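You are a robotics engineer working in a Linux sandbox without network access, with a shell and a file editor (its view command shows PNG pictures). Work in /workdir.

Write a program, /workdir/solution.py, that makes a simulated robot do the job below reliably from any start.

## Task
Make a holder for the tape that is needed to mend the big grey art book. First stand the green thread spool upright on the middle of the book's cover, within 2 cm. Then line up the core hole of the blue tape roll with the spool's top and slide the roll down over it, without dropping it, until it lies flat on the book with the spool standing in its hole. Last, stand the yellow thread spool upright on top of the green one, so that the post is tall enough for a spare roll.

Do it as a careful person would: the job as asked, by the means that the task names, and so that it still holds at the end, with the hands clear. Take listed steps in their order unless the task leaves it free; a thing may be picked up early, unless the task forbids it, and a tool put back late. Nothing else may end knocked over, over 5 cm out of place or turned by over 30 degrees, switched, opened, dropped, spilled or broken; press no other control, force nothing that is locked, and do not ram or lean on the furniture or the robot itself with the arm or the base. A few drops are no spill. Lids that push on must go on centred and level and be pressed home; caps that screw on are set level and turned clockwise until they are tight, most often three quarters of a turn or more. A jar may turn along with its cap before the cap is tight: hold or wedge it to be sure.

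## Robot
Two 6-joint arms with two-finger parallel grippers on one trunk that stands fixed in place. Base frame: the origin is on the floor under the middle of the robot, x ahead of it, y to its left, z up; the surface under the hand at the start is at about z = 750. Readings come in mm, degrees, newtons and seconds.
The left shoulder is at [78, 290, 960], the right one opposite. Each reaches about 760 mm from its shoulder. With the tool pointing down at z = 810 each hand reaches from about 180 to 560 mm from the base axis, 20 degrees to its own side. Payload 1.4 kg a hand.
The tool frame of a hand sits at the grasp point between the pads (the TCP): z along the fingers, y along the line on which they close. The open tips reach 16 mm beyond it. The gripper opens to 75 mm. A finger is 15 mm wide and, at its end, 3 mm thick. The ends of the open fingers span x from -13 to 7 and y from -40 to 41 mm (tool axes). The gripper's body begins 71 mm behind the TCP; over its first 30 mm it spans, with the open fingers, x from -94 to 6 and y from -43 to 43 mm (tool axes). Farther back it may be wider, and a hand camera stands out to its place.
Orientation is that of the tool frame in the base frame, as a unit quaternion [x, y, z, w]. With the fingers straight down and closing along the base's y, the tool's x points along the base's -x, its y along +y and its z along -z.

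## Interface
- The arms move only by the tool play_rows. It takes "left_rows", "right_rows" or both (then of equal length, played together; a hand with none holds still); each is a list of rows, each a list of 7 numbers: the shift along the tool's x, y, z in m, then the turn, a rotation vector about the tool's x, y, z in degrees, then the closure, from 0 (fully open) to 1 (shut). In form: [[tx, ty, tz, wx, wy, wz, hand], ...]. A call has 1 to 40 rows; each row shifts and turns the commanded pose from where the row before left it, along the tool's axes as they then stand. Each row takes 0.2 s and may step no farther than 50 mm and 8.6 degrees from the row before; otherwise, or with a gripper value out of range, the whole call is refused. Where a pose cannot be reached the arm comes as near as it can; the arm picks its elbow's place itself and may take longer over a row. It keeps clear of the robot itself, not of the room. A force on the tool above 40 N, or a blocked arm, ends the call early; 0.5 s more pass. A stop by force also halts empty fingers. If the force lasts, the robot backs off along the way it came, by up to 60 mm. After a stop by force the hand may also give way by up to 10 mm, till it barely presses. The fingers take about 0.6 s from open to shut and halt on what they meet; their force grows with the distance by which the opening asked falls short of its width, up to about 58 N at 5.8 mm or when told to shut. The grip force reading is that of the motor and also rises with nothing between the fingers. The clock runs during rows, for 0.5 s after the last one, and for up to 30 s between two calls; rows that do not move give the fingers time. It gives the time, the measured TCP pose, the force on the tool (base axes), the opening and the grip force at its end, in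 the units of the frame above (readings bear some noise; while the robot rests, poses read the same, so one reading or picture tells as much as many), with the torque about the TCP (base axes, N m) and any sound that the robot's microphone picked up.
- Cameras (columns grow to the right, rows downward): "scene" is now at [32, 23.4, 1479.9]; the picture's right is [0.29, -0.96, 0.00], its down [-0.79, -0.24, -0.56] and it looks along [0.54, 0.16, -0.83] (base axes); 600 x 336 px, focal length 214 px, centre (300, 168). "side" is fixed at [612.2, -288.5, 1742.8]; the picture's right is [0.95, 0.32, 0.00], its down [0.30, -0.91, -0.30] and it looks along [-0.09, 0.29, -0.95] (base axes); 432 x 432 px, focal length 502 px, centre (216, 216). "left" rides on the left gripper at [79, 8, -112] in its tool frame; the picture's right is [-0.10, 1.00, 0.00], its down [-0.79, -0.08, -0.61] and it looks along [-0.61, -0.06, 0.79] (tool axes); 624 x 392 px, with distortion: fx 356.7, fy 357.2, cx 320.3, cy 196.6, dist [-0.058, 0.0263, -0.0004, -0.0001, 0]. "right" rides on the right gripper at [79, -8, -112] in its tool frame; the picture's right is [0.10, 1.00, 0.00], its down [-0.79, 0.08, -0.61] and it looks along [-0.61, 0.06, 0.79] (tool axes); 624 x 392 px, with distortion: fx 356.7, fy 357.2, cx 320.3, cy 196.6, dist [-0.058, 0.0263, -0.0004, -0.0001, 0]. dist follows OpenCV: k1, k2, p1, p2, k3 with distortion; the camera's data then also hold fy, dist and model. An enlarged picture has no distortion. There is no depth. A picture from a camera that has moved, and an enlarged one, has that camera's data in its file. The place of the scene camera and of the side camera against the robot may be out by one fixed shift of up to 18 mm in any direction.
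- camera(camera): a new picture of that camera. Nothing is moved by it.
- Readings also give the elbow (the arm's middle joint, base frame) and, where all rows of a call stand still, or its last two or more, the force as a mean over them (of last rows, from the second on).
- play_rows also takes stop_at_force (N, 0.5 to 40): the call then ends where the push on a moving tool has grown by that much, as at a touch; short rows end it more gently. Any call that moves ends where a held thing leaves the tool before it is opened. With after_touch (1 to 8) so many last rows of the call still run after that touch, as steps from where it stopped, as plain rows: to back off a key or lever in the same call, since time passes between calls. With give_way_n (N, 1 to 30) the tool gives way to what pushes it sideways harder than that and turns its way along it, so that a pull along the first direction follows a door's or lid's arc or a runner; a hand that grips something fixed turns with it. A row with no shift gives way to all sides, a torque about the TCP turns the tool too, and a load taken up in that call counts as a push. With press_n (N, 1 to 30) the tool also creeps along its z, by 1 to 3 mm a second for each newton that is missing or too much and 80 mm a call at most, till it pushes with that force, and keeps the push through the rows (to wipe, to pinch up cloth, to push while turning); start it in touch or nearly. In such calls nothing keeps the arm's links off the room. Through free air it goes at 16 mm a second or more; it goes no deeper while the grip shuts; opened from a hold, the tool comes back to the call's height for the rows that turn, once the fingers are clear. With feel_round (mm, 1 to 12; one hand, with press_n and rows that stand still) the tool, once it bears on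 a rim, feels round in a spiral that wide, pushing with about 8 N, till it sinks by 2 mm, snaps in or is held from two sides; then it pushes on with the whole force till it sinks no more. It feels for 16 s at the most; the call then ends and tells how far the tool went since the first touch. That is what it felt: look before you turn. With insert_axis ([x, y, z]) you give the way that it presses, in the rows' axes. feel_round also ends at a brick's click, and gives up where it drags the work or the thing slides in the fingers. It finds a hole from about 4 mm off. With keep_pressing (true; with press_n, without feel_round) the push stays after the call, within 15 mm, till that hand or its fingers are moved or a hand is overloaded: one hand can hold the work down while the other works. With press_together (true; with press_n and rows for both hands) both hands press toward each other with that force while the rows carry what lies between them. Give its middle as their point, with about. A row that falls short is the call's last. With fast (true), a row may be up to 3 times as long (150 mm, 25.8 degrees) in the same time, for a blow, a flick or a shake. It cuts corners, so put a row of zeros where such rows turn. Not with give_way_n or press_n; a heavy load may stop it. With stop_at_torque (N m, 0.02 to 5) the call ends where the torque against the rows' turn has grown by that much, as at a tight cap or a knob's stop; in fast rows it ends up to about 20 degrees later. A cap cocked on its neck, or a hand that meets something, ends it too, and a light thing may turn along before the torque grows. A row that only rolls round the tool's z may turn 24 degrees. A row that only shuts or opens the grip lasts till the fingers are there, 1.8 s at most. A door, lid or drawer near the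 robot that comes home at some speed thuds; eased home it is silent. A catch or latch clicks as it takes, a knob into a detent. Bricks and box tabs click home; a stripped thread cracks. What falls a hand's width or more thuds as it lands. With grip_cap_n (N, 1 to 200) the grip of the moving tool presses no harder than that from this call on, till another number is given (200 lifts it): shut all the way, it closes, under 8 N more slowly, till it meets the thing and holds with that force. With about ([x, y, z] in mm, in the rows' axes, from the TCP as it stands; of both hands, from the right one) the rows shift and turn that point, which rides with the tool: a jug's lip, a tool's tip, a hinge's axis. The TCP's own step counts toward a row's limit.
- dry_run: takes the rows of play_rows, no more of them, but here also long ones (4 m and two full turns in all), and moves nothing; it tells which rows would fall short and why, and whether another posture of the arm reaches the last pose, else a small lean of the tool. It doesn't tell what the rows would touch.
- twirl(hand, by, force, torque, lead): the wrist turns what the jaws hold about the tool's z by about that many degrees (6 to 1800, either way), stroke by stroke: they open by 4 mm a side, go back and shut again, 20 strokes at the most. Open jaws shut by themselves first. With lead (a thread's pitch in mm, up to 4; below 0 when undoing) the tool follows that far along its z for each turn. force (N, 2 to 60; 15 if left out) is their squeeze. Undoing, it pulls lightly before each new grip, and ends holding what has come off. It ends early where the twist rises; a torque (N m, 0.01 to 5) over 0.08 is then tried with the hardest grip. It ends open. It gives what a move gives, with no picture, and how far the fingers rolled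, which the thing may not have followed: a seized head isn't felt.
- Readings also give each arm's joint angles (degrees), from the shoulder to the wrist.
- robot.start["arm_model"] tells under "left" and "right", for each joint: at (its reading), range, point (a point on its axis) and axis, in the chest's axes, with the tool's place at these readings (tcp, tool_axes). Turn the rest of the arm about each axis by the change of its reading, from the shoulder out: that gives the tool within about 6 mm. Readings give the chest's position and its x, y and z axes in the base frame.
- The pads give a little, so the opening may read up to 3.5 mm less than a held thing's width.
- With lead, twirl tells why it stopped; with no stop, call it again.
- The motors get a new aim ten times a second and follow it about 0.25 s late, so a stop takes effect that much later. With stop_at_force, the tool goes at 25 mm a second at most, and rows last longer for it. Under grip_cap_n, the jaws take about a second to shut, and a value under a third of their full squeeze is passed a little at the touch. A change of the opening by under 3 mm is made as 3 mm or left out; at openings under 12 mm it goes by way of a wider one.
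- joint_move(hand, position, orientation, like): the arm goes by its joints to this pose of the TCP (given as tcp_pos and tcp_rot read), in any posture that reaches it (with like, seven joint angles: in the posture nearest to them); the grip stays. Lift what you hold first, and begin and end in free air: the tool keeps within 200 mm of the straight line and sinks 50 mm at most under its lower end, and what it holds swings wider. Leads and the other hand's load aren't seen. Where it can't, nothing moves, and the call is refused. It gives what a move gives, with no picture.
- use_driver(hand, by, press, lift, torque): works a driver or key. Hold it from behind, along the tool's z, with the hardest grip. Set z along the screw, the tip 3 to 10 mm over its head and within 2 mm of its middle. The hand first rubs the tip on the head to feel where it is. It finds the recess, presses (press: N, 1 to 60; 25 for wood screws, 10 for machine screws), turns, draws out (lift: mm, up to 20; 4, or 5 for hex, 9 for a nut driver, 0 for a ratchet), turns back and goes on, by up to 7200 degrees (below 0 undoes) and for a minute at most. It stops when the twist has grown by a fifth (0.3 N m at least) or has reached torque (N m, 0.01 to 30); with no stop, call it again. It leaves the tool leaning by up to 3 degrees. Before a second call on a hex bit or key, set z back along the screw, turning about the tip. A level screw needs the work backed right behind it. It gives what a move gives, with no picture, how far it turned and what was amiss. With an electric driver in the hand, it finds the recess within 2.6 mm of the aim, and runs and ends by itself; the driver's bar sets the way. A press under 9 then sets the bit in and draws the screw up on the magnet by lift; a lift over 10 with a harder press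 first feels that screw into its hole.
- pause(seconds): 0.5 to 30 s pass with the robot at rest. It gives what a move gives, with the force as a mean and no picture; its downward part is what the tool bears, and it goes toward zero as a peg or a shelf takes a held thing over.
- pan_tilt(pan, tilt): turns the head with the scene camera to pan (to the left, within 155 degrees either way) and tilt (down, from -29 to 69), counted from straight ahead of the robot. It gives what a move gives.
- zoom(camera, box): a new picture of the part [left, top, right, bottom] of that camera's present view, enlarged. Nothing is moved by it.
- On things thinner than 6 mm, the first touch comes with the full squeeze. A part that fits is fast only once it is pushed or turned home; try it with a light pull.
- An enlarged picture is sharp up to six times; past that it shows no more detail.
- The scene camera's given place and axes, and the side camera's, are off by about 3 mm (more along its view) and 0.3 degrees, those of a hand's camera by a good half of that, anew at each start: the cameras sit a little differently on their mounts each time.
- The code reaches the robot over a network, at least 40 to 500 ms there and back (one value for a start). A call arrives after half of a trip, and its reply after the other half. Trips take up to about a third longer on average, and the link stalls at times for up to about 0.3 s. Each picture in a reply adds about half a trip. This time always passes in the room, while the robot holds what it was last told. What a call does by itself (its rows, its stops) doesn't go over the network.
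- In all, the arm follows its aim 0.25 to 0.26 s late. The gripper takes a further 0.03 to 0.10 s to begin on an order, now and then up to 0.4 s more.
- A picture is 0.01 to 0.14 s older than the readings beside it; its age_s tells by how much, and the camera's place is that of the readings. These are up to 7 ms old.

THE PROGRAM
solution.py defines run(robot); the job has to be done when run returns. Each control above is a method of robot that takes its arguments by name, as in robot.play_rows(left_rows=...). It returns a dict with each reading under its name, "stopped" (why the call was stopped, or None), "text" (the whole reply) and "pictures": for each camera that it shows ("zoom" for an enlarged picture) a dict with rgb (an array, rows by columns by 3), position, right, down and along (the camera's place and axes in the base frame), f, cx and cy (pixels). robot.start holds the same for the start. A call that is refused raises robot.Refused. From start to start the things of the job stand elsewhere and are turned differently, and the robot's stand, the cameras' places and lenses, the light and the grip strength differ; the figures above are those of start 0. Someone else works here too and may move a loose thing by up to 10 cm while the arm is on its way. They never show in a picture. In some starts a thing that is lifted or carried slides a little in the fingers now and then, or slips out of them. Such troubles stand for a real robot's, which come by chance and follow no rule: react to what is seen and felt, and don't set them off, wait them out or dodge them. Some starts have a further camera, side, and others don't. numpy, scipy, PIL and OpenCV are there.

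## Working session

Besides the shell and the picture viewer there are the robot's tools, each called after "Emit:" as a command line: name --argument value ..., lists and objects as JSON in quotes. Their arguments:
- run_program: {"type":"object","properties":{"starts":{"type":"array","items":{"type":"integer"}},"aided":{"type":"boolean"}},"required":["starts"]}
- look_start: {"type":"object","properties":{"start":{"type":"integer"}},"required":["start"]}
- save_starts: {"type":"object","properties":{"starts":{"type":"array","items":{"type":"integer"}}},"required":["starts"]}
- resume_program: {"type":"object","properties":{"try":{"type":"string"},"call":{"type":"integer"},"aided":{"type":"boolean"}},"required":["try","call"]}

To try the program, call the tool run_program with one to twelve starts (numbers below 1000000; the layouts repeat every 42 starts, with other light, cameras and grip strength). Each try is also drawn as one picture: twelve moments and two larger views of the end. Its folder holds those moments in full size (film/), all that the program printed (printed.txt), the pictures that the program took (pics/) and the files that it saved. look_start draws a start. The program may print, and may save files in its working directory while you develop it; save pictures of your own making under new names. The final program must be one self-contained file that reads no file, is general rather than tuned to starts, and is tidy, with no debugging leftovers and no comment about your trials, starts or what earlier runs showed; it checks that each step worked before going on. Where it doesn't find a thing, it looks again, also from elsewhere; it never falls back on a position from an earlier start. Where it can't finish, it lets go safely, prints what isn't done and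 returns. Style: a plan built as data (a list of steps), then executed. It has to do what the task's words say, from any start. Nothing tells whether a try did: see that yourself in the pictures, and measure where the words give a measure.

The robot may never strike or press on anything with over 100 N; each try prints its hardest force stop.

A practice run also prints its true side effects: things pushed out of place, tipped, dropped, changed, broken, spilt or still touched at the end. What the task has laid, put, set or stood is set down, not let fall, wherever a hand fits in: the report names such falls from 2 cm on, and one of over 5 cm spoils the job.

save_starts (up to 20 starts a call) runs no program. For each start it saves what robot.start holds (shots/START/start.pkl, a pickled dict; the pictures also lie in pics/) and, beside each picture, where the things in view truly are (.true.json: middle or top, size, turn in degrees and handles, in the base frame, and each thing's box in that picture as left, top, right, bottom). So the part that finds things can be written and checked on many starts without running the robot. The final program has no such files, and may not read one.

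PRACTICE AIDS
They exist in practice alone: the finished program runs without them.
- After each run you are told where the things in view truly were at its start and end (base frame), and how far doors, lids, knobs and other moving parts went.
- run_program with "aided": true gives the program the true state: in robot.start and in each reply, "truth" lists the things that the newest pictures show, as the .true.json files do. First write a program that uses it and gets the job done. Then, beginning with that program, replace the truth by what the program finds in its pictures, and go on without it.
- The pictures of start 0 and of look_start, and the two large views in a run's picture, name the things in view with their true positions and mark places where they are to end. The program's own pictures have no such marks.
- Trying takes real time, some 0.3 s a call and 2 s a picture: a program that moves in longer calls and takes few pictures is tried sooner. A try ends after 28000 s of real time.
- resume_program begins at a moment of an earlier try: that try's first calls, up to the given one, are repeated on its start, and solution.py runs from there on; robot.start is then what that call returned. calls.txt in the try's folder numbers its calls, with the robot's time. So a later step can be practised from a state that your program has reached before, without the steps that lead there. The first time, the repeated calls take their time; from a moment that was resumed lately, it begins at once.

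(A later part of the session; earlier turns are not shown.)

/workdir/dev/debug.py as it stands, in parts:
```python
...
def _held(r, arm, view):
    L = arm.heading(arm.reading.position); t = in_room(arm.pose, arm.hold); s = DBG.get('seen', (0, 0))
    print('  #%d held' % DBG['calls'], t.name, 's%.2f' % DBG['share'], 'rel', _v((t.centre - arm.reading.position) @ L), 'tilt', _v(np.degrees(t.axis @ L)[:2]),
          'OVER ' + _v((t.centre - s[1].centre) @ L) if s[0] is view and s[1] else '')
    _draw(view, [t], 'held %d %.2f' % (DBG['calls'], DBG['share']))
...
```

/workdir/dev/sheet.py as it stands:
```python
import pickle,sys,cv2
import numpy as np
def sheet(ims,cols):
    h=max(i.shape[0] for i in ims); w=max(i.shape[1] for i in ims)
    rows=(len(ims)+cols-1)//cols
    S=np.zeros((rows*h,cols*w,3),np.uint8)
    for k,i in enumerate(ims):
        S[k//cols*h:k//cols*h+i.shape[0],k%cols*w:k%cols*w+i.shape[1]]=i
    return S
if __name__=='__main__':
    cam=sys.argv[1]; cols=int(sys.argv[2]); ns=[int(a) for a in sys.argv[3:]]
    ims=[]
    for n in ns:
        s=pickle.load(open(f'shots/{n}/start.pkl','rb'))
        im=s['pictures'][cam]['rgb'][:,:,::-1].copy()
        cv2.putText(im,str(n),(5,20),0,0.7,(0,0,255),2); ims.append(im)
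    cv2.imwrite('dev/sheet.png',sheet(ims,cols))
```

View /workdir/dev/sheet.png

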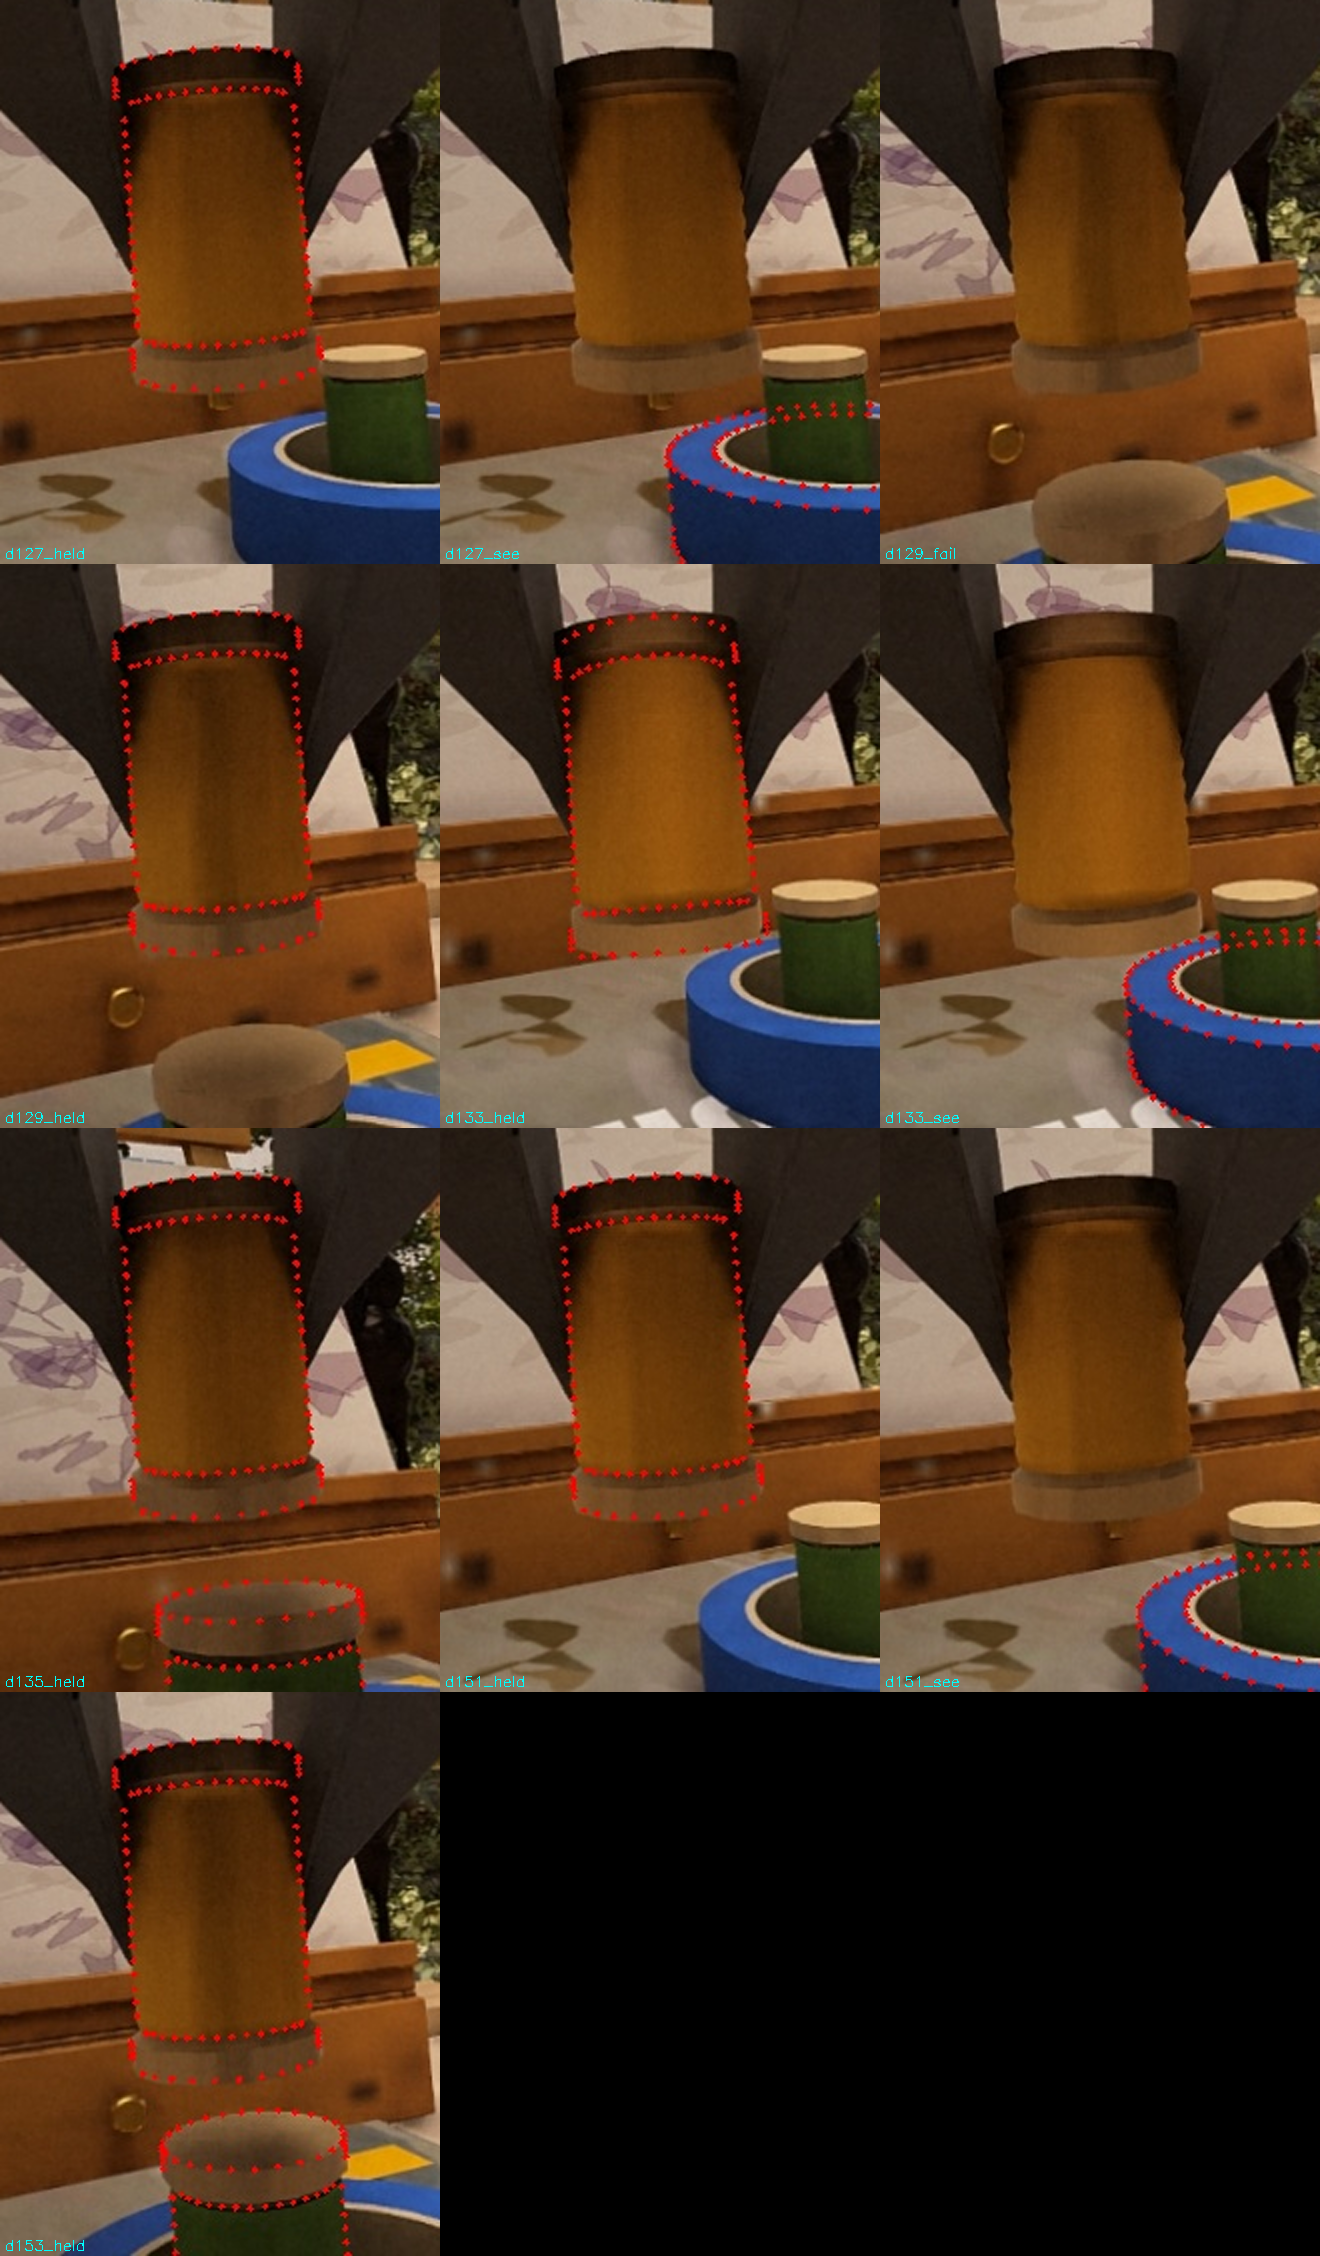

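```bash
cd /workdir && for r in 024_start128 025_start173 025_start187; do sed -n '/TAKE yellow left/,$p' runs/$r/dbg.txt | grep -E "held|below|LETGO|SETB" | cut -c1-90; done; python3 - <<'E'
import sys,cv2,glob; sys.path.insert(0,'/workdir/dev')
from sheet import sheet
ims=[]
for r,lo in (('024_start128',161),('025_start173',158),('025_start187',185)):
    fs=[f for f in sorted(glob.glob('runs/%s/d*_held.jpg'%r)) if int(f.split('/')[-1][1:4])>lo]
    fs=fs[:5]+fs[-1:]
    for f in (fs+[fs[-1]]*6)[:6]:
        im=cv2.resize(cv2.imread(f)[110:392,225:395],None,fx=1.45,fy=1.45,interpolation=cv2.INTER_CUBIC); cv2.putText(im,r[-3:]+f.split('/')[-1][:4],(4,im.shape[0]-6),0,.5,(255,255,0),1); ims.append(im)
cv2.imwrite('dev/sheet.png',sheet(ims,6))
E
```

```text
  #173 held yellow s0.70 rel (1.7 1.3 -2.6) tilt (11.7 1.7) 
  #176 held yellow s0.68 rel (-0.6 2.0 -0.2) tilt (-10.1 1.2) 
  #178 held yellow s0.63 rel (-0.3 1.1 0.1) tilt (-1.8 -0.3) 
  #178 below s0.62 moved (0.3 -5.7 0.6) MISS (2.3 8.6 19.5)
  #180 held yellow s0.67 rel (-0.3 1.2 0.0) tilt (-2.4 -0.4) 
  #180 below s0.79 moved (0.6 -0.1 -0.4) MISS (0.8 0.5 12.0)
  #182 held yellow s0.67 rel (-0.2 1.5 0.2) tilt (-2.8 -0.3) 
  #182 below s0.93 moved (-1.2 0.4 1.0) MISS (-0.3 -0.1 4.7)
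  #185 held yellow s0.67 rel (-0.3 1.4 -0.2) tilt (-2.6 -0.2) 
  #185 below s1.00 moved (-0.7 0.1 0.2) MISS (1.6 -0.5 -0.1)
#185 LETGO
  #161 held yellow s0.82 rel (-8.1 0.8 -1.5) tilt (-1.0 0.3) 
  #164 held yellow s0.88 rel (-7.0 1.1 -1.4) tilt (-0.6 -0.4) 
  #166 held yellow s0.83 rel (-7.3 1.0 -1.4) tilt (-0.4 0.3) 
  #166 below s0.60 moved (0.6 -0.3 2.1) MISS (0.0 3.0 17.9)
  #168 held yellow s0.82 rel (-7.0 1.3 -1.4) tilt (-0.5 0.2) 
  #168 below s0.69 moved (0.3 0.1 0.0) MISS (1.2 0.8 12.5)
  #170 held yellow s0.70 rel (-7.9 1.0 -4.6) tilt (18.6 -0.5) 
  #170 below s0.93 moved (-0.0 -0.1 0.4) MISS (-12.8 1.0 1.6)
  #172 held yellow s0.77 rel (-5.4 1.0 -3.3) tilt (15.4 -0.3) 
  #172 below s0.93 moved (0.7 0.1 0.4) MISS (-13.6 0.4 7.4)
  #174 held yellow s0.78 rel (-7.4 1.3 -1.3) tilt (-0.2 0.2) 
  #174 below s0.74 moved (0.0 0.5 -0.9) MISS (5.2 -0.1 6.9)
  #177 held yellow s0.80 rel (-7.4 1.2 -1.2) tilt (0.4 0.3) 
  #177 below s0.98 moved (-0.3 0.1 0.2) MISS (-3.0 -0.0 1.2)
#177 LETGO
  #190 held yellow s0.70 rel (-4.4 1.8 -4.0) tilt (1.2 -0.1) 
  #193 held yellow s0.72 rel (-4.5 2.9 -3.0) tilt (0.5 -0.4) 
  #195 held yellow s0.68 rel (-4.8 2.0 -6.1) tilt (13.6 0.0) 
  #195 below s0.36 moved (0.2 -2.8 0.9) MISS (-4.4 6.1 20.2)
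  #197 held yellow s0.70 rel (-4.8 2.1 -4.6) tilt (9.4 0.2) 
  #197 below s0.79 moved (-0.1 0.0 0.6) MISS (-1.7 0.6 3.5)
  #201 held yellow s0.68 rel (-4.5 1.9 -3.9) tilt (-0.1 -0.2) 
  #201 below s0.79 moved (-1.1 0.1 0.5) MISS (8.5 -0.2 0.5)
  #203 held yellow s0.70 rel (-4.7 1.6 -3.6) tilt (1.6 -0.1) 
  #203 below s0.69 moved (1.0 -0.0 0.4) MISS (3.7 -0.8 7.6)
  #212 held yellow s0.67 rel (-4.8 2.1 -6.3) tilt (12.8 0.3) 
  #212 below s0.74 moved (-0.4 0.6 -0.7) MISS (1.4 -1.2 1.2)
#212 LETGO
```

View /workdir/dev/sheet.png

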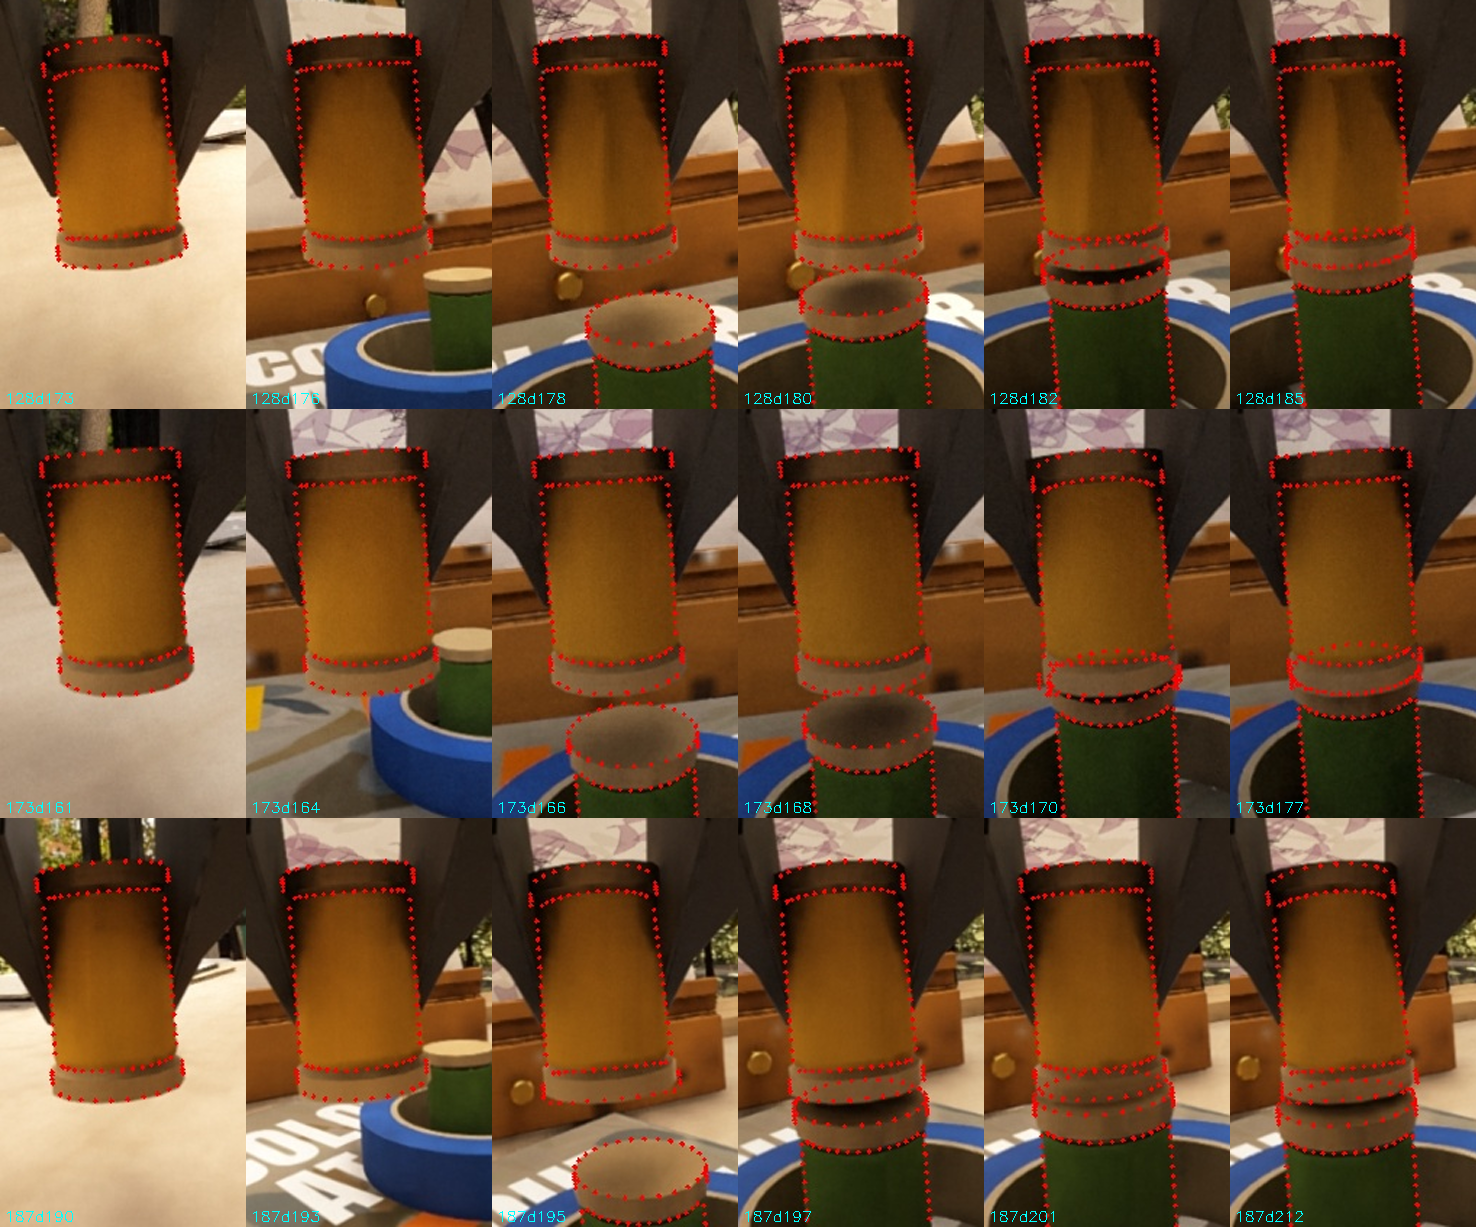

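```bash
cd /workdir; wc -l src/*.py; cat src/a_head.py src/b_vision.py
```

```text
  105 src/a_head.py
  343 src/b_vision.py
  207 src/c_arm.py
  147 src/d_survey.py
  209 src/e_plan.py
  210 src/f_skills.py
  118 src/g_job.py
 1339 total
"""Builds a tape holder on the art book: green spool, tape roll over it, yellow spool on top.

The head camera surveys the table, the hand cameras guide each grasp and each placing, and a
thing that no single arm can both take and place is passed on by way of a free spot on the table.
Lengths are in mm and angles in degrees, in the robot's base frame.
"""
import copy
from collections import namedtuple
from contextlib import suppress

import cv2
import numpy as np
from scipy.ndimage import gaussian_filter1d
from scipy.optimize import least_squares
from scipy.spatial.transform import Rotation

UP = np.array([0.0, 0.0, 1.0])
LEVEL = np.array([1.0, 1.0, 0.0])
TABLE_Z = 750.0
BOOK_SIZE = np.array([260.0, 300.0, 36.0])
SPOOL_R, SPOOL_H, THREAD_R, THREAD_H, FLANGE_H = 16.8, 54.0, 15.6, 41.0, 5.0
ROLL_R, ROLL_H, CORE_R, HOLE_R = 56.0, 25.0, 41.2, 38.0
HEIGHT = {"green": SPOOL_H, "yellow": SPOOL_H, "tape": ROLL_H}
RADIUS = {"green": SPOOL_R, "yellow": SPOOL_R, "tape": ROLL_R}
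LABEL = {"green": "green spool", "yellow": "yellow spool", "tape": "tape roll"}

Thing = namedtuple("Thing", "name centre axis")
Pose = namedtuple("Pose", "position rotation")


class Setback(Exception):
    """An attempt did not go as planned; the table has to be looked at again."""


# ---------------------------------------------------------------- geometry

def unit(v):
    return v / np.maximum(np.linalg.norm(v, axis=-1, keepdims=True), 1e-9)


def level_length(v):
    return np.hypot(v[..., 0], v[..., 1])


def bearing(v):
    return np.degrees(np.arctan2(v[..., 1], v[..., 0]))


def angle_between(a, b):
    return np.degrees(np.arccos(np.clip(unit(a) @ unit(b), -1, 1)))


def ramp(value, low, high):
    return np.clip((value - low) / (high - low), 0, 1)


def turn(axis, degrees):
    """Rotation matrices about "x", "y" or "z", one for each angle."""
    vectors = np.multiply.outer(np.radians(degrees), np.eye(3)["xyz".index(axis)])
    return Rotation.from_rotvec(vectors.reshape(-1, 3)).as_matrix().reshape(np.shape(degrees) + (3, 3))


def swing(source, target):
    """The shortest rotation that takes one direction to another."""
    normal = np.cross(source, target)
    normal = unit(normal) if np.linalg.norm(normal) > 1e-9 else np.array([0.0, 1.0, 0.0])
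    return Rotation.from_rotvec(normal * angle_between(source, target), degrees=True).as_matrix()


def grid(centre, across, up, step=4.0):
    """Places around centre, within across sideways and up in height."""
    side = np.arange(-(across // step), across // step + 1) * step
    height = np.arange(-(up // step), up // step + 1) * step
    return centre + np.stack(np.meshgrid(side, side, height), -1).reshape(-1, 3)


def is_upright(thing, within=8.0):
    return abs(thing.axis[2]) > np.cos(np.radians(within))


def end_of(thing, side):
    """The middle of a thing's upper (1) or lower (-1) end."""
    return thing.centre + side * np.sign(thing.axis[2]) * thing.axis * HEIGHT[thing.name] / 2


def resting_on(name, place):
    """The thing as it stands upright, or lies flat, with the middle of its foot at place."""
    return Thing(name, place + UP * HEIGHT[name] / 2, UP)


def distance_to_thing(thing, points):
    offset = points - thing.centre
    along = offset @ thing.axis
    across = np.sqrt(np.maximum(np.sum(offset ** 2, -1) - along ** 2, 0))
    beyond = np.stack([across - RADIUS[thing.name], np.abs(along) - HEIGHT[thing.name] / 2], -1)
    return np.linalg.norm(np.maximum(beyond, 0), axis=-1) + np.minimum(beyond.max(-1), 0)


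def distance_to_book(book, points):
    """The book's pose is the middle of its cover and its yaw: (x, y, z, yaw)."""
    local = (points - book[:3]) @ turn("z", book[3])
    beyond = np.concatenate([np.abs(local[..., :2]) - BOOK_SIZE[:2] / 2, local[..., 2:]], -1)
    return np.linalg.norm(np.maximum(beyond, 0), axis=-1) + np.minimum(beyond.max(-1), 0)


# ---------------------------------------------------------------- vision

def chroma(rgb):
    log = np.log(np.maximum(rgb, 0) + 4)
    return np.stack([log[..., 0] - log[..., 1], log[..., 2] - log[..., 1]], -1)


def colour_match(rgb, name):
    """How well colours fit a thing's colour, from 0 to 1."""
    a, b = np.moveaxis(chroma(rgb), -1, 0)
    if name == "tape":
        return ramp(b - a, 0.2, 0.55)
    if name == "green":
        return ramp(-b, 0.5, 0.85) * ramp(-a - 0.3 * b, 0.1, 0.25)
    return ramp(-b, 0.8, 1.1) * ramp(a, 0.25, 0.4) * ramp(-a - 0.55 * b, -0.05, 0.1)


class View:
    """A picture with its camera's geometry."""

    def __init__(self, picture):
        self.rgb = picture["rgb"].astype(np.float32)
        self.origin = np.array(picture["position"], float)
        self.axes = np.array([picture[k] for k in ("right", "down", "along")], float)
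        self.focal = np.array([picture["f"], picture.get("fy", picture["f"])], float)
        self.centre = np.array([picture["cx"], picture["cy"]], float) - 0.5
        self.size = np.array(self.rgb.shape[1::-1])
        if "dist" in picture:
            self.rgb = cv2.undistort(self.rgb, self.matrix(), np.array(picture["dist"], float))
        self.smooth = cv2.GaussianBlur(self.rgb, (0, 0), 0.8)
        self.hidden = np.zeros(self.rgb.shape[:2], np.uint8)

    def rotate(self, rotation, pivot):
        self.origin = pivot + rotation @ (self.origin - pivot)
        self.axes = self.axes @ rotation.T

    def matrix(self):
        return np.array([[self.focal[0], 0, self.centre[0]], [0, self.focal[1], self.centre[1]], [0, 0, 1]])

    def project(self, points):
        local = (np.asarray(points, float) - self.origin) @ self.axes.T
        return self.centre + self.focal * local[..., :2] / np.maximum(local[..., 2:], 1.0)

    def hide(self, points):
        """Leaves out of later fits whatever lies behind the body that the points span."""
        hull = cv2.convexHull(np.rint(self.project(points)).astype(np.int32))
        cv2.fillConvexPoly(self.hidden, hull, 1)
        cv2.polylines(self.hidden, [hull], True, 1, 7)

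    def cells(self, pixels):
        column, row = np.moveaxis(np.clip(np.rint(pixels), 0, self.size - 1).astype(int), -1, 0)
        return row, column

    def shows(self, pixels, border=2):
        inside = np.all((pixels >= border) & (pixels <= self.size - 1 - border), -1)
        return inside & (self.hidden[self.cells(pixels)] == 0)

    def sample(self, pixels):
        flat = np.clip(pixels, -1e4, 1e4).reshape(-1, pixels.shape[-2], 2).astype(np.float32)
        out = cv2.remap(self.smooth, flat, None, cv2.INTER_LINEAR, borderMode=cv2.BORDER_REPLICATE)
        return out.reshape(pixels.shape[:-1] + (3,))


def outline(name, centre, axis, eye):
    """Visible edges of a spool or the roll, seen from eye, in the thing's own axes.

    Gives points on the edges, the edges' directions, points just beside them on the thing's
    side, and which of the edges border its colour.
    """
    half = HEIGHT[name] / 2
    rise = (eye - centre) @ axis
    distance = max(np.linalg.norm(eye - centre - rise * axis), 1e-3)
    facing = lambda r: np.degrees(np.arccos(min(r / distance, 1)))
    edges = []

    def arc(r, z, start, stop, count, dr=0.0, dz=0.0, colour=True):
        out, along, _ = np.moveaxis(turn("z", np.linspace(start, stop, count)), -1, 0)
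        edges.append((r * out + z * UP, along, (r + dr) * out + (z + dz) * UP, np.full(count, colour)))

    def flanks(r, low, high, count, colour=True):
        heights = np.linspace(low, high, count)[:, None] * UP
        for out in turn("z", [facing(r), -facing(r)])[..., 0]:
            edges.append((r * out + heights, np.tile(UP, (count, 1)), (r - 1) * out + heights, np.full(count, colour)))

    if name == "tape":
        phi = facing(ROLL_R)
        flanks(ROLL_R, 3 - half, half - 3, 4)
        for side in (1, -1):
            if side * rise > half + 0.03 * distance:
                arc(ROLL_R, side * half, phi, 360 - phi, 30, dr=-1)
                arc(CORE_R, side * half, 0, 360, 44, dr=1)
                arc(ROLL_R, side * half, -0.9 * phi, 0.9 * phi, 20, dz=-side, colour=False)
            else:
                arc(ROLL_R, side * half, -phi, phi, 30, dz=-side)
    else:
        end, flange, phi = THREAD_H / 2, half - FLANGE_H, 0.7 * facing(SPOOL_R)
        slope = lambda side: (side * rise - flange) / distance
        shown = lambda side: min(end, flange - 7 * slope(side)) - 2
        flanks(THREAD_R, -max(shown(-1), 0), max(shown(1), 0), 16)
        for side in (1, -1):
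            flanks(SPOOL_R, side * (flange + 1), side * (half - 1), 4, colour=False)
            overhung = slope(side) * (SPOOL_R - THREAD_R) > flange - end
            arc(*((SPOOL_R, side * flange) if overhung else (THREAD_R, side * end)), -phi, phi, 14, dz=-side)
            if side * rise > half + 0.08 * distance:
                arc(SPOOL_R, side * half, 0, 360, 28, dr=-1, colour=False)
            elif side * rise < half:
                arc(SPOOL_R, side * half, -phi, phi, 10, dz=-side, colour=False)
    return [np.concatenate(part) for part in zip(*edges)]


def own_axes(centre, axis, eye):
    toward = unit(eye - centre - ((eye - centre) @ axis) * axis)
    return np.array([toward, np.cross(axis, toward), axis])


def edge_normals(view, points, beside, along):
    """Pixels of edge points, and unit vectors across the edge that lead away from beside."""
    pixels = view.project(points)
    tangent = unit(view.project(points + along) - pixels)
    normal = tangent[:, ::-1] * [1, -1]
    away = np.sum((pixels - view.project(beside)) * normal, -1)
    return pixels, normal * np.where(away < 0, -1, 1)[:, None]


def find_edges(view, pixels, normal, reach, name=None, coloured=None):
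    """Offset along each normal to the best edge within reach, and that edge's strength."""
    steps = np.arange(-reach - 3, reach + 3.01, 0.5)
    line = pixels[:, None] + steps[:, None] * normal[:, None]
    across = normal[:, None, ::-1] * [1, -1]
    profile = sum(view.sample(line + k * across) for k in (-1.5, 0, 1.5)) / 3
    strength = np.linalg.norm(np.gradient(profile, axis=1), axis=-1) / (profile.mean(-1) + 60)
    if name:
        match, brightness = colour_match(profile, name), profile.mean(-1) + 4
        match *= ramp(brightness / (match * brightness + 1).max(1, keepdims=True), 0.4, 0.7)
        match = gaussian_filter1d(match, 1, axis=1)
        gate = np.clip(np.roll(match, 5, 1) - 0.8 * np.roll(match, -5, 1), 0, 1)
        gated = np.sqrt(strength * 0.1) * gate
        strength = np.where(coloured[:, None], gated, strength)
    score = strength * view.shows(line) * (np.abs(steps) <= reach) * np.exp(-0.5 * (steps / reach) ** 2)
    best = np.clip(score.argmax(1), 1, len(steps) - 2)
    rows = np.arange(len(best))
    before, peak, after = (strength[rows, best + k] for k in (-1, 0, 1))
    shift = np.clip(0.5 * (before - after) / np.minimum(before - 2 * peak + after, -1e-9), -1, 1)
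    return steps[best] + 0.5 * shift, peak * (score[rows, best] > 0)


def robust(misses, soft):
    """Misses for a least-squares fit, those far beyond soft counting for little."""
    return np.sign(misses) * soft * np.sqrt(np.log1p((misses / soft) ** 2))


def fit_thing(view, guess, axis_slack, slack=np.inf):
    """Fits a spool or the roll to a picture's edges, starting from a rough pose.

    The slacks tell how far the axis and the middle (by x, y, z) may be from the guess.
    Gives the thing and the share of its visible outline that was found.
    """
    name, centre, prior = guess
    sideways = own_axes(centre, prior, view.origin)[:2]
    state = np.append(centre, [0.0, 0.0])
    axis_of = lambda s: unit(prior + s[3:] @ sideways)
    scale = view.focal[0] / np.linalg.norm(centre - view.origin)
    share = 0.0
    for millimetres in (9, 6, 4, 2.5, 1.5, 1):
        reach = max(millimetres * scale, 2)
        centre, axis = state[:3], axis_of(state)
        local, along, beside, coloured = outline(name, centre, axis, view.origin)
        frame = own_axes(centre, axis, view.origin)
        pixels, normal = edge_normals(view, centre + local @ frame, centre + beside @ frame, along @ frame)
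        offset, strength = find_edges(view, pixels, normal, reach, name, coloured)
        found = (strength > 0.012) & view.shows(pixels) & (coloured | (millimetres < 5))
        if found.sum() < 6:
            return guess, 0.0
        target = pixels + offset[:, None] * normal
        weight = np.where(coloured, 1.0, 0.8) * np.minimum(strength / 0.07, 1)

        def misses(s):
            moved = view.project(s[:3] + local @ own_axes(s[:3], axis_of(s), view.origin))
            return np.sum((moved - target) * normal, -1)

        def residuals(s):
            edges = robust(misses(s)[found], max(0.2 * reach, 0.5)) * weight[found]
            priors = np.append(s[3:] / np.radians(axis_slack), (s[:3] - guess.centre) / slack)
            return np.append(edges, priors * max(1.5, 0.5 * reach))

        state = least_squares(residuals, state, x_scale=[1, 1, 1, 0.02, 0.02], max_nfev=12).x
        seen = coloured & view.shows(pixels)
        share = np.sum(found & seen & (np.abs(misses(state)) < max(1.2, 0.7 * scale))) / max(seen.sum(), 0.7 * coloured.sum())
    return Thing(name, state[:3], axis_of(state)), share


def colour_probes(name):
    """Points in a thing's own axes that should show its colour, and points that should not."""
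    def rings(radii, heights, degrees):
        phi = np.radians(degrees)
        return [(r * np.cos(p), r * np.sin(p), z) for r in radii for z in heights for p in phi]

    if name == "tape":
        near, around = np.linspace(-70, 70, 7), np.arange(0, 360, 24)
        inside = rings((44, 53), [12.5], around) + rings([56], (-9, 0), near)
        outside = rings([36], [12.5], around) + rings([63], [12.5], np.arange(95, 270, 21))
        outside += rings([58], [-17], near)
    else:
        inside = rings([THREAD_R], (-18, -7, 4, 14, 18), (-58, -25, 0, 25, 58))
        outside = rings((19, 22), (-16, 0, 16), (-85, 85)) + rings([SPOOL_R], (-26, 25), (-40, -15, 15, 40))
        outside += rings([6], [27], (0, 120, 240))
    return np.array(inside), np.array(outside)


def search_thing(view, name, centres, axes, keep=4):
    """Of the given places and axes, the few distinct ones where the picture best shows the thing."""
    match = colour_match(view.smooth, name)

    def read(points):
        pixels = view.project(points)
        shown = view.shows(pixels, 0)
        return np.sum(match[view.cells(pixels)] * shown, 1) / np.maximum(shown.sum(1), 0.35 * points.shape[1])

    inside, outside = colour_probes(name)
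    scores, poses = [], []
    for axis in axes:
        offset = view.origin - centres
        toward = unit(offset - (offset @ axis)[:, None] * axis)
        frames = np.stack([toward, np.cross(axis, toward), np.broadcast_to(axis, toward.shape)], 1)
        likely = read(centres[:, None] + inside[::-6] @ frames) > 0.3
        places, frames = centres[likely], frames[likely]
        scores.append(read(places[:, None] + inside @ frames) - read(places[:, None] + outside @ frames))
        poses.append(np.hstack([places, frames[:, 2]]))
    scores, poses = np.concatenate(scores), np.concatenate(poses)
    best = []
    while len(best) < keep and len(scores) and scores.max() > 0.3:
        pose = poses[scores.argmax()]
        best.append(Thing(name, pose[:3], pose[3:]))
        apart = np.linalg.norm(np.cross(poses[:, :3] - pose[:3], unit(pose[:3] - view.origin)), axis=1) > 14
        apart |= np.abs(poses[:, 3:] @ pose[3:]) < 0.7
        scores, poses = scores[apart], poses[apart]
    return best


def find_thing(view, name, centres, axes, axis_slack, height_slack=np.inf):
    """The best fit among the given places and axes and the share of its outline, or (None, 0)."""
    slack = np.array([np.inf, np.inf, height_slack])
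    fits = [fit_thing(view, guess, axis_slack, slack) for guess in search_thing(view, name, centres, axes, 3)]
    return max(fits, key=lambda fit: fit[1], default=(None, 0.0))


MAP_STEP = 4.0
MAP = np.stack(np.meshgrid(np.arange(100, 1000, MAP_STEP), np.arange(-700, 700, MAP_STEP), indexing="ij"), -1)


def steepness(image):
    return np.linalg.norm(np.concatenate(np.gradient(image, axis=(0, 1)), -1), axis=-1)


def map_view(view, z):
    """The picture laid on the level plane at z: its colours, their roughness, and where it is seen."""
    pixels = view.project(np.dstack([MAP, np.full(MAP.shape[:2], z)]))
    colours = view.sample(pixels)
    return colours, steepness(np.log(colours + 10)), view.shows(pixels)


def search_book(view, keep=8):
    """The few poses (x, y, z, yaw) of the cover that best hold a grey, printed patch."""
    z = TABLE_Z + BOOK_SIZE[2]
    colours, rough, seen = map_view(view, z)
    tint = chroma(colours) @ [-1, 1]
    ground = cv2.morphologyEx(colours.mean(-1), cv2.MORPH_OPEN, np.ones((9, 9)))
    grey = ramp(tint - np.median(tint[seen]), 0.04, 0.14) * (tint < 0.2)
    grey *= ramp(ground / np.percentile(ground[seen], 75), 1.02, 0.9)
    cover = (grey * ramp(cv2.blur(rough, (7, 7)), 0.03, 0.09) * seen).astype(np.float32)
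    span = np.arange(-60, 61) * MAP_STEP
    offsets = np.stack(np.meshgrid(span, span, indexing="ij"), -1)
    yaws = np.arange(0, 180, 5)
    scores = []
    for yaw in yaws:
        beyond = np.max(np.abs(offsets @ turn("z", yaw)[:2, :2]) - BOOK_SIZE[:2] / 2, -1)
        inside, band = beyond < 0, (beyond >= 0) & (beyond < 30)
        scores.append(cv2.filter2D(cover, -1, inside / inside.sum() - 0.6 * band / band.sum()))
    scores, poses = np.array(scores), []
    while len(poses) < keep and scores.max() > 0.15:
        k, i, j = np.unravel_index(scores.argmax(), scores.shape)
        poses.append(np.array([*MAP[i, j], z, yaws[k], scores.max()]))
        alike = np.abs((yaws - yaws[k] + 90) % 180 - 90) < 50
        scores[alike, max(i - 25, 0):i + 26, max(j - 25, 0):j + 26] = 0
    return poses


def align_book(view, pose):
    """Shifts and turns a rough pose of the book onto the long straight edges near it."""
    shifts = np.arange(-44.0, 45.0)
    local, directions, sides = book_edges(pose, view.origin)
    across = np.abs(np.cross(directions, UP))
    lines = (local[:, None] + shifts[:, None] * across[:, None])
    best = []
    for yaw in pose[3] + np.arange(-9, 9.1, 1.0):
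        colours = np.log(view.sample(view.project(pose[:3] + lines @ turn("z", yaw).T)) + 10)
        slopes = np.gradient(colours, axis=1).reshape(-1, 6, len(shifts), 3)
        straight = np.linalg.norm(np.median(slopes, 1), axis=-1)
        straight = gaussian_filter1d(np.sqrt(straight), 1.5, axis=1)
        straight = straight.reshape(-1, 3, len(shifts)).mean(1)
        along_x, along_y = (straight[sides[::18] % 2 == k].sum(0) for k in (0, 1))
        shift = turn("z", yaw) @ [shifts[along_x.argmax()], shifts[along_y.argmax()], 0]
        best.append((along_x.max() + along_y.max(), *(pose[:3] + shift), yaw))
    return np.array(max(best)[1:])


def book_edges(pose, eye):
    """Points on the book's visible level edges, their directions and their side's number."""
    eye = (eye - pose[:3]) @ turn("z", pose[3])
    points, directions, sides = [], [], []
    for side in range(4):
        out, along = turn("z", 90 * side).T[:2]
        line = (out + np.linspace(-0.9, 0.9, 18)[:, None] * along) * BOOK_SIZE / 2
        for z in (0, -BOOK_SIZE[2]) if (eye - line[0]) @ out > 0.06 * eye[2] else (0,):
            points.append(line + z * UP)
            directions.append(np.tile(along, (len(line), 1)))
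            sides.append(np.full(len(line), side))
    return np.concatenate(points), np.concatenate(directions), np.concatenate(sides)


def fit_book(view, pose, height_slack=6.0):
    """Fits the book to a picture's edges. Gives its pose and the share found of each side."""
    pose, height = np.array(pose[:4], float), pose[2]
    scale = view.focal[0] / np.linalg.norm(pose[:3] - view.origin)
    for millimetres in (8, 6, 4, 2.5, 2):
        reach = max(millimetres * scale, 2)
        local, directions, sides = book_edges(pose, view.origin)
        placed = lambda s: s[:3] + local @ turn("z", s[3]).T
        pixels, normal = edge_normals(view, placed(pose), pose[:3], directions @ turn("z", pose[3]).T)
        offset, strength = find_edges(view, pixels, normal, reach)
        found = (strength > 0.008) & view.shows(pixels)
        target = pixels + offset[:, None] * normal
        misses = lambda s: np.sum((view.project(placed(s)) - target) * normal, -1)
        soft = max(0.2 * reach, 0.5)

        def residuals(s):
            return np.append(robust(misses(s)[found], soft), 3 * soft * (s[2] - height) / height_slack)

        pose = least_squares(residuals, pose, max_nfev=12).x
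    good = found & (np.abs(misses(pose)) < 1.0)
    return pose, np.array([good[sides == side].mean() for side in range(4)])
```

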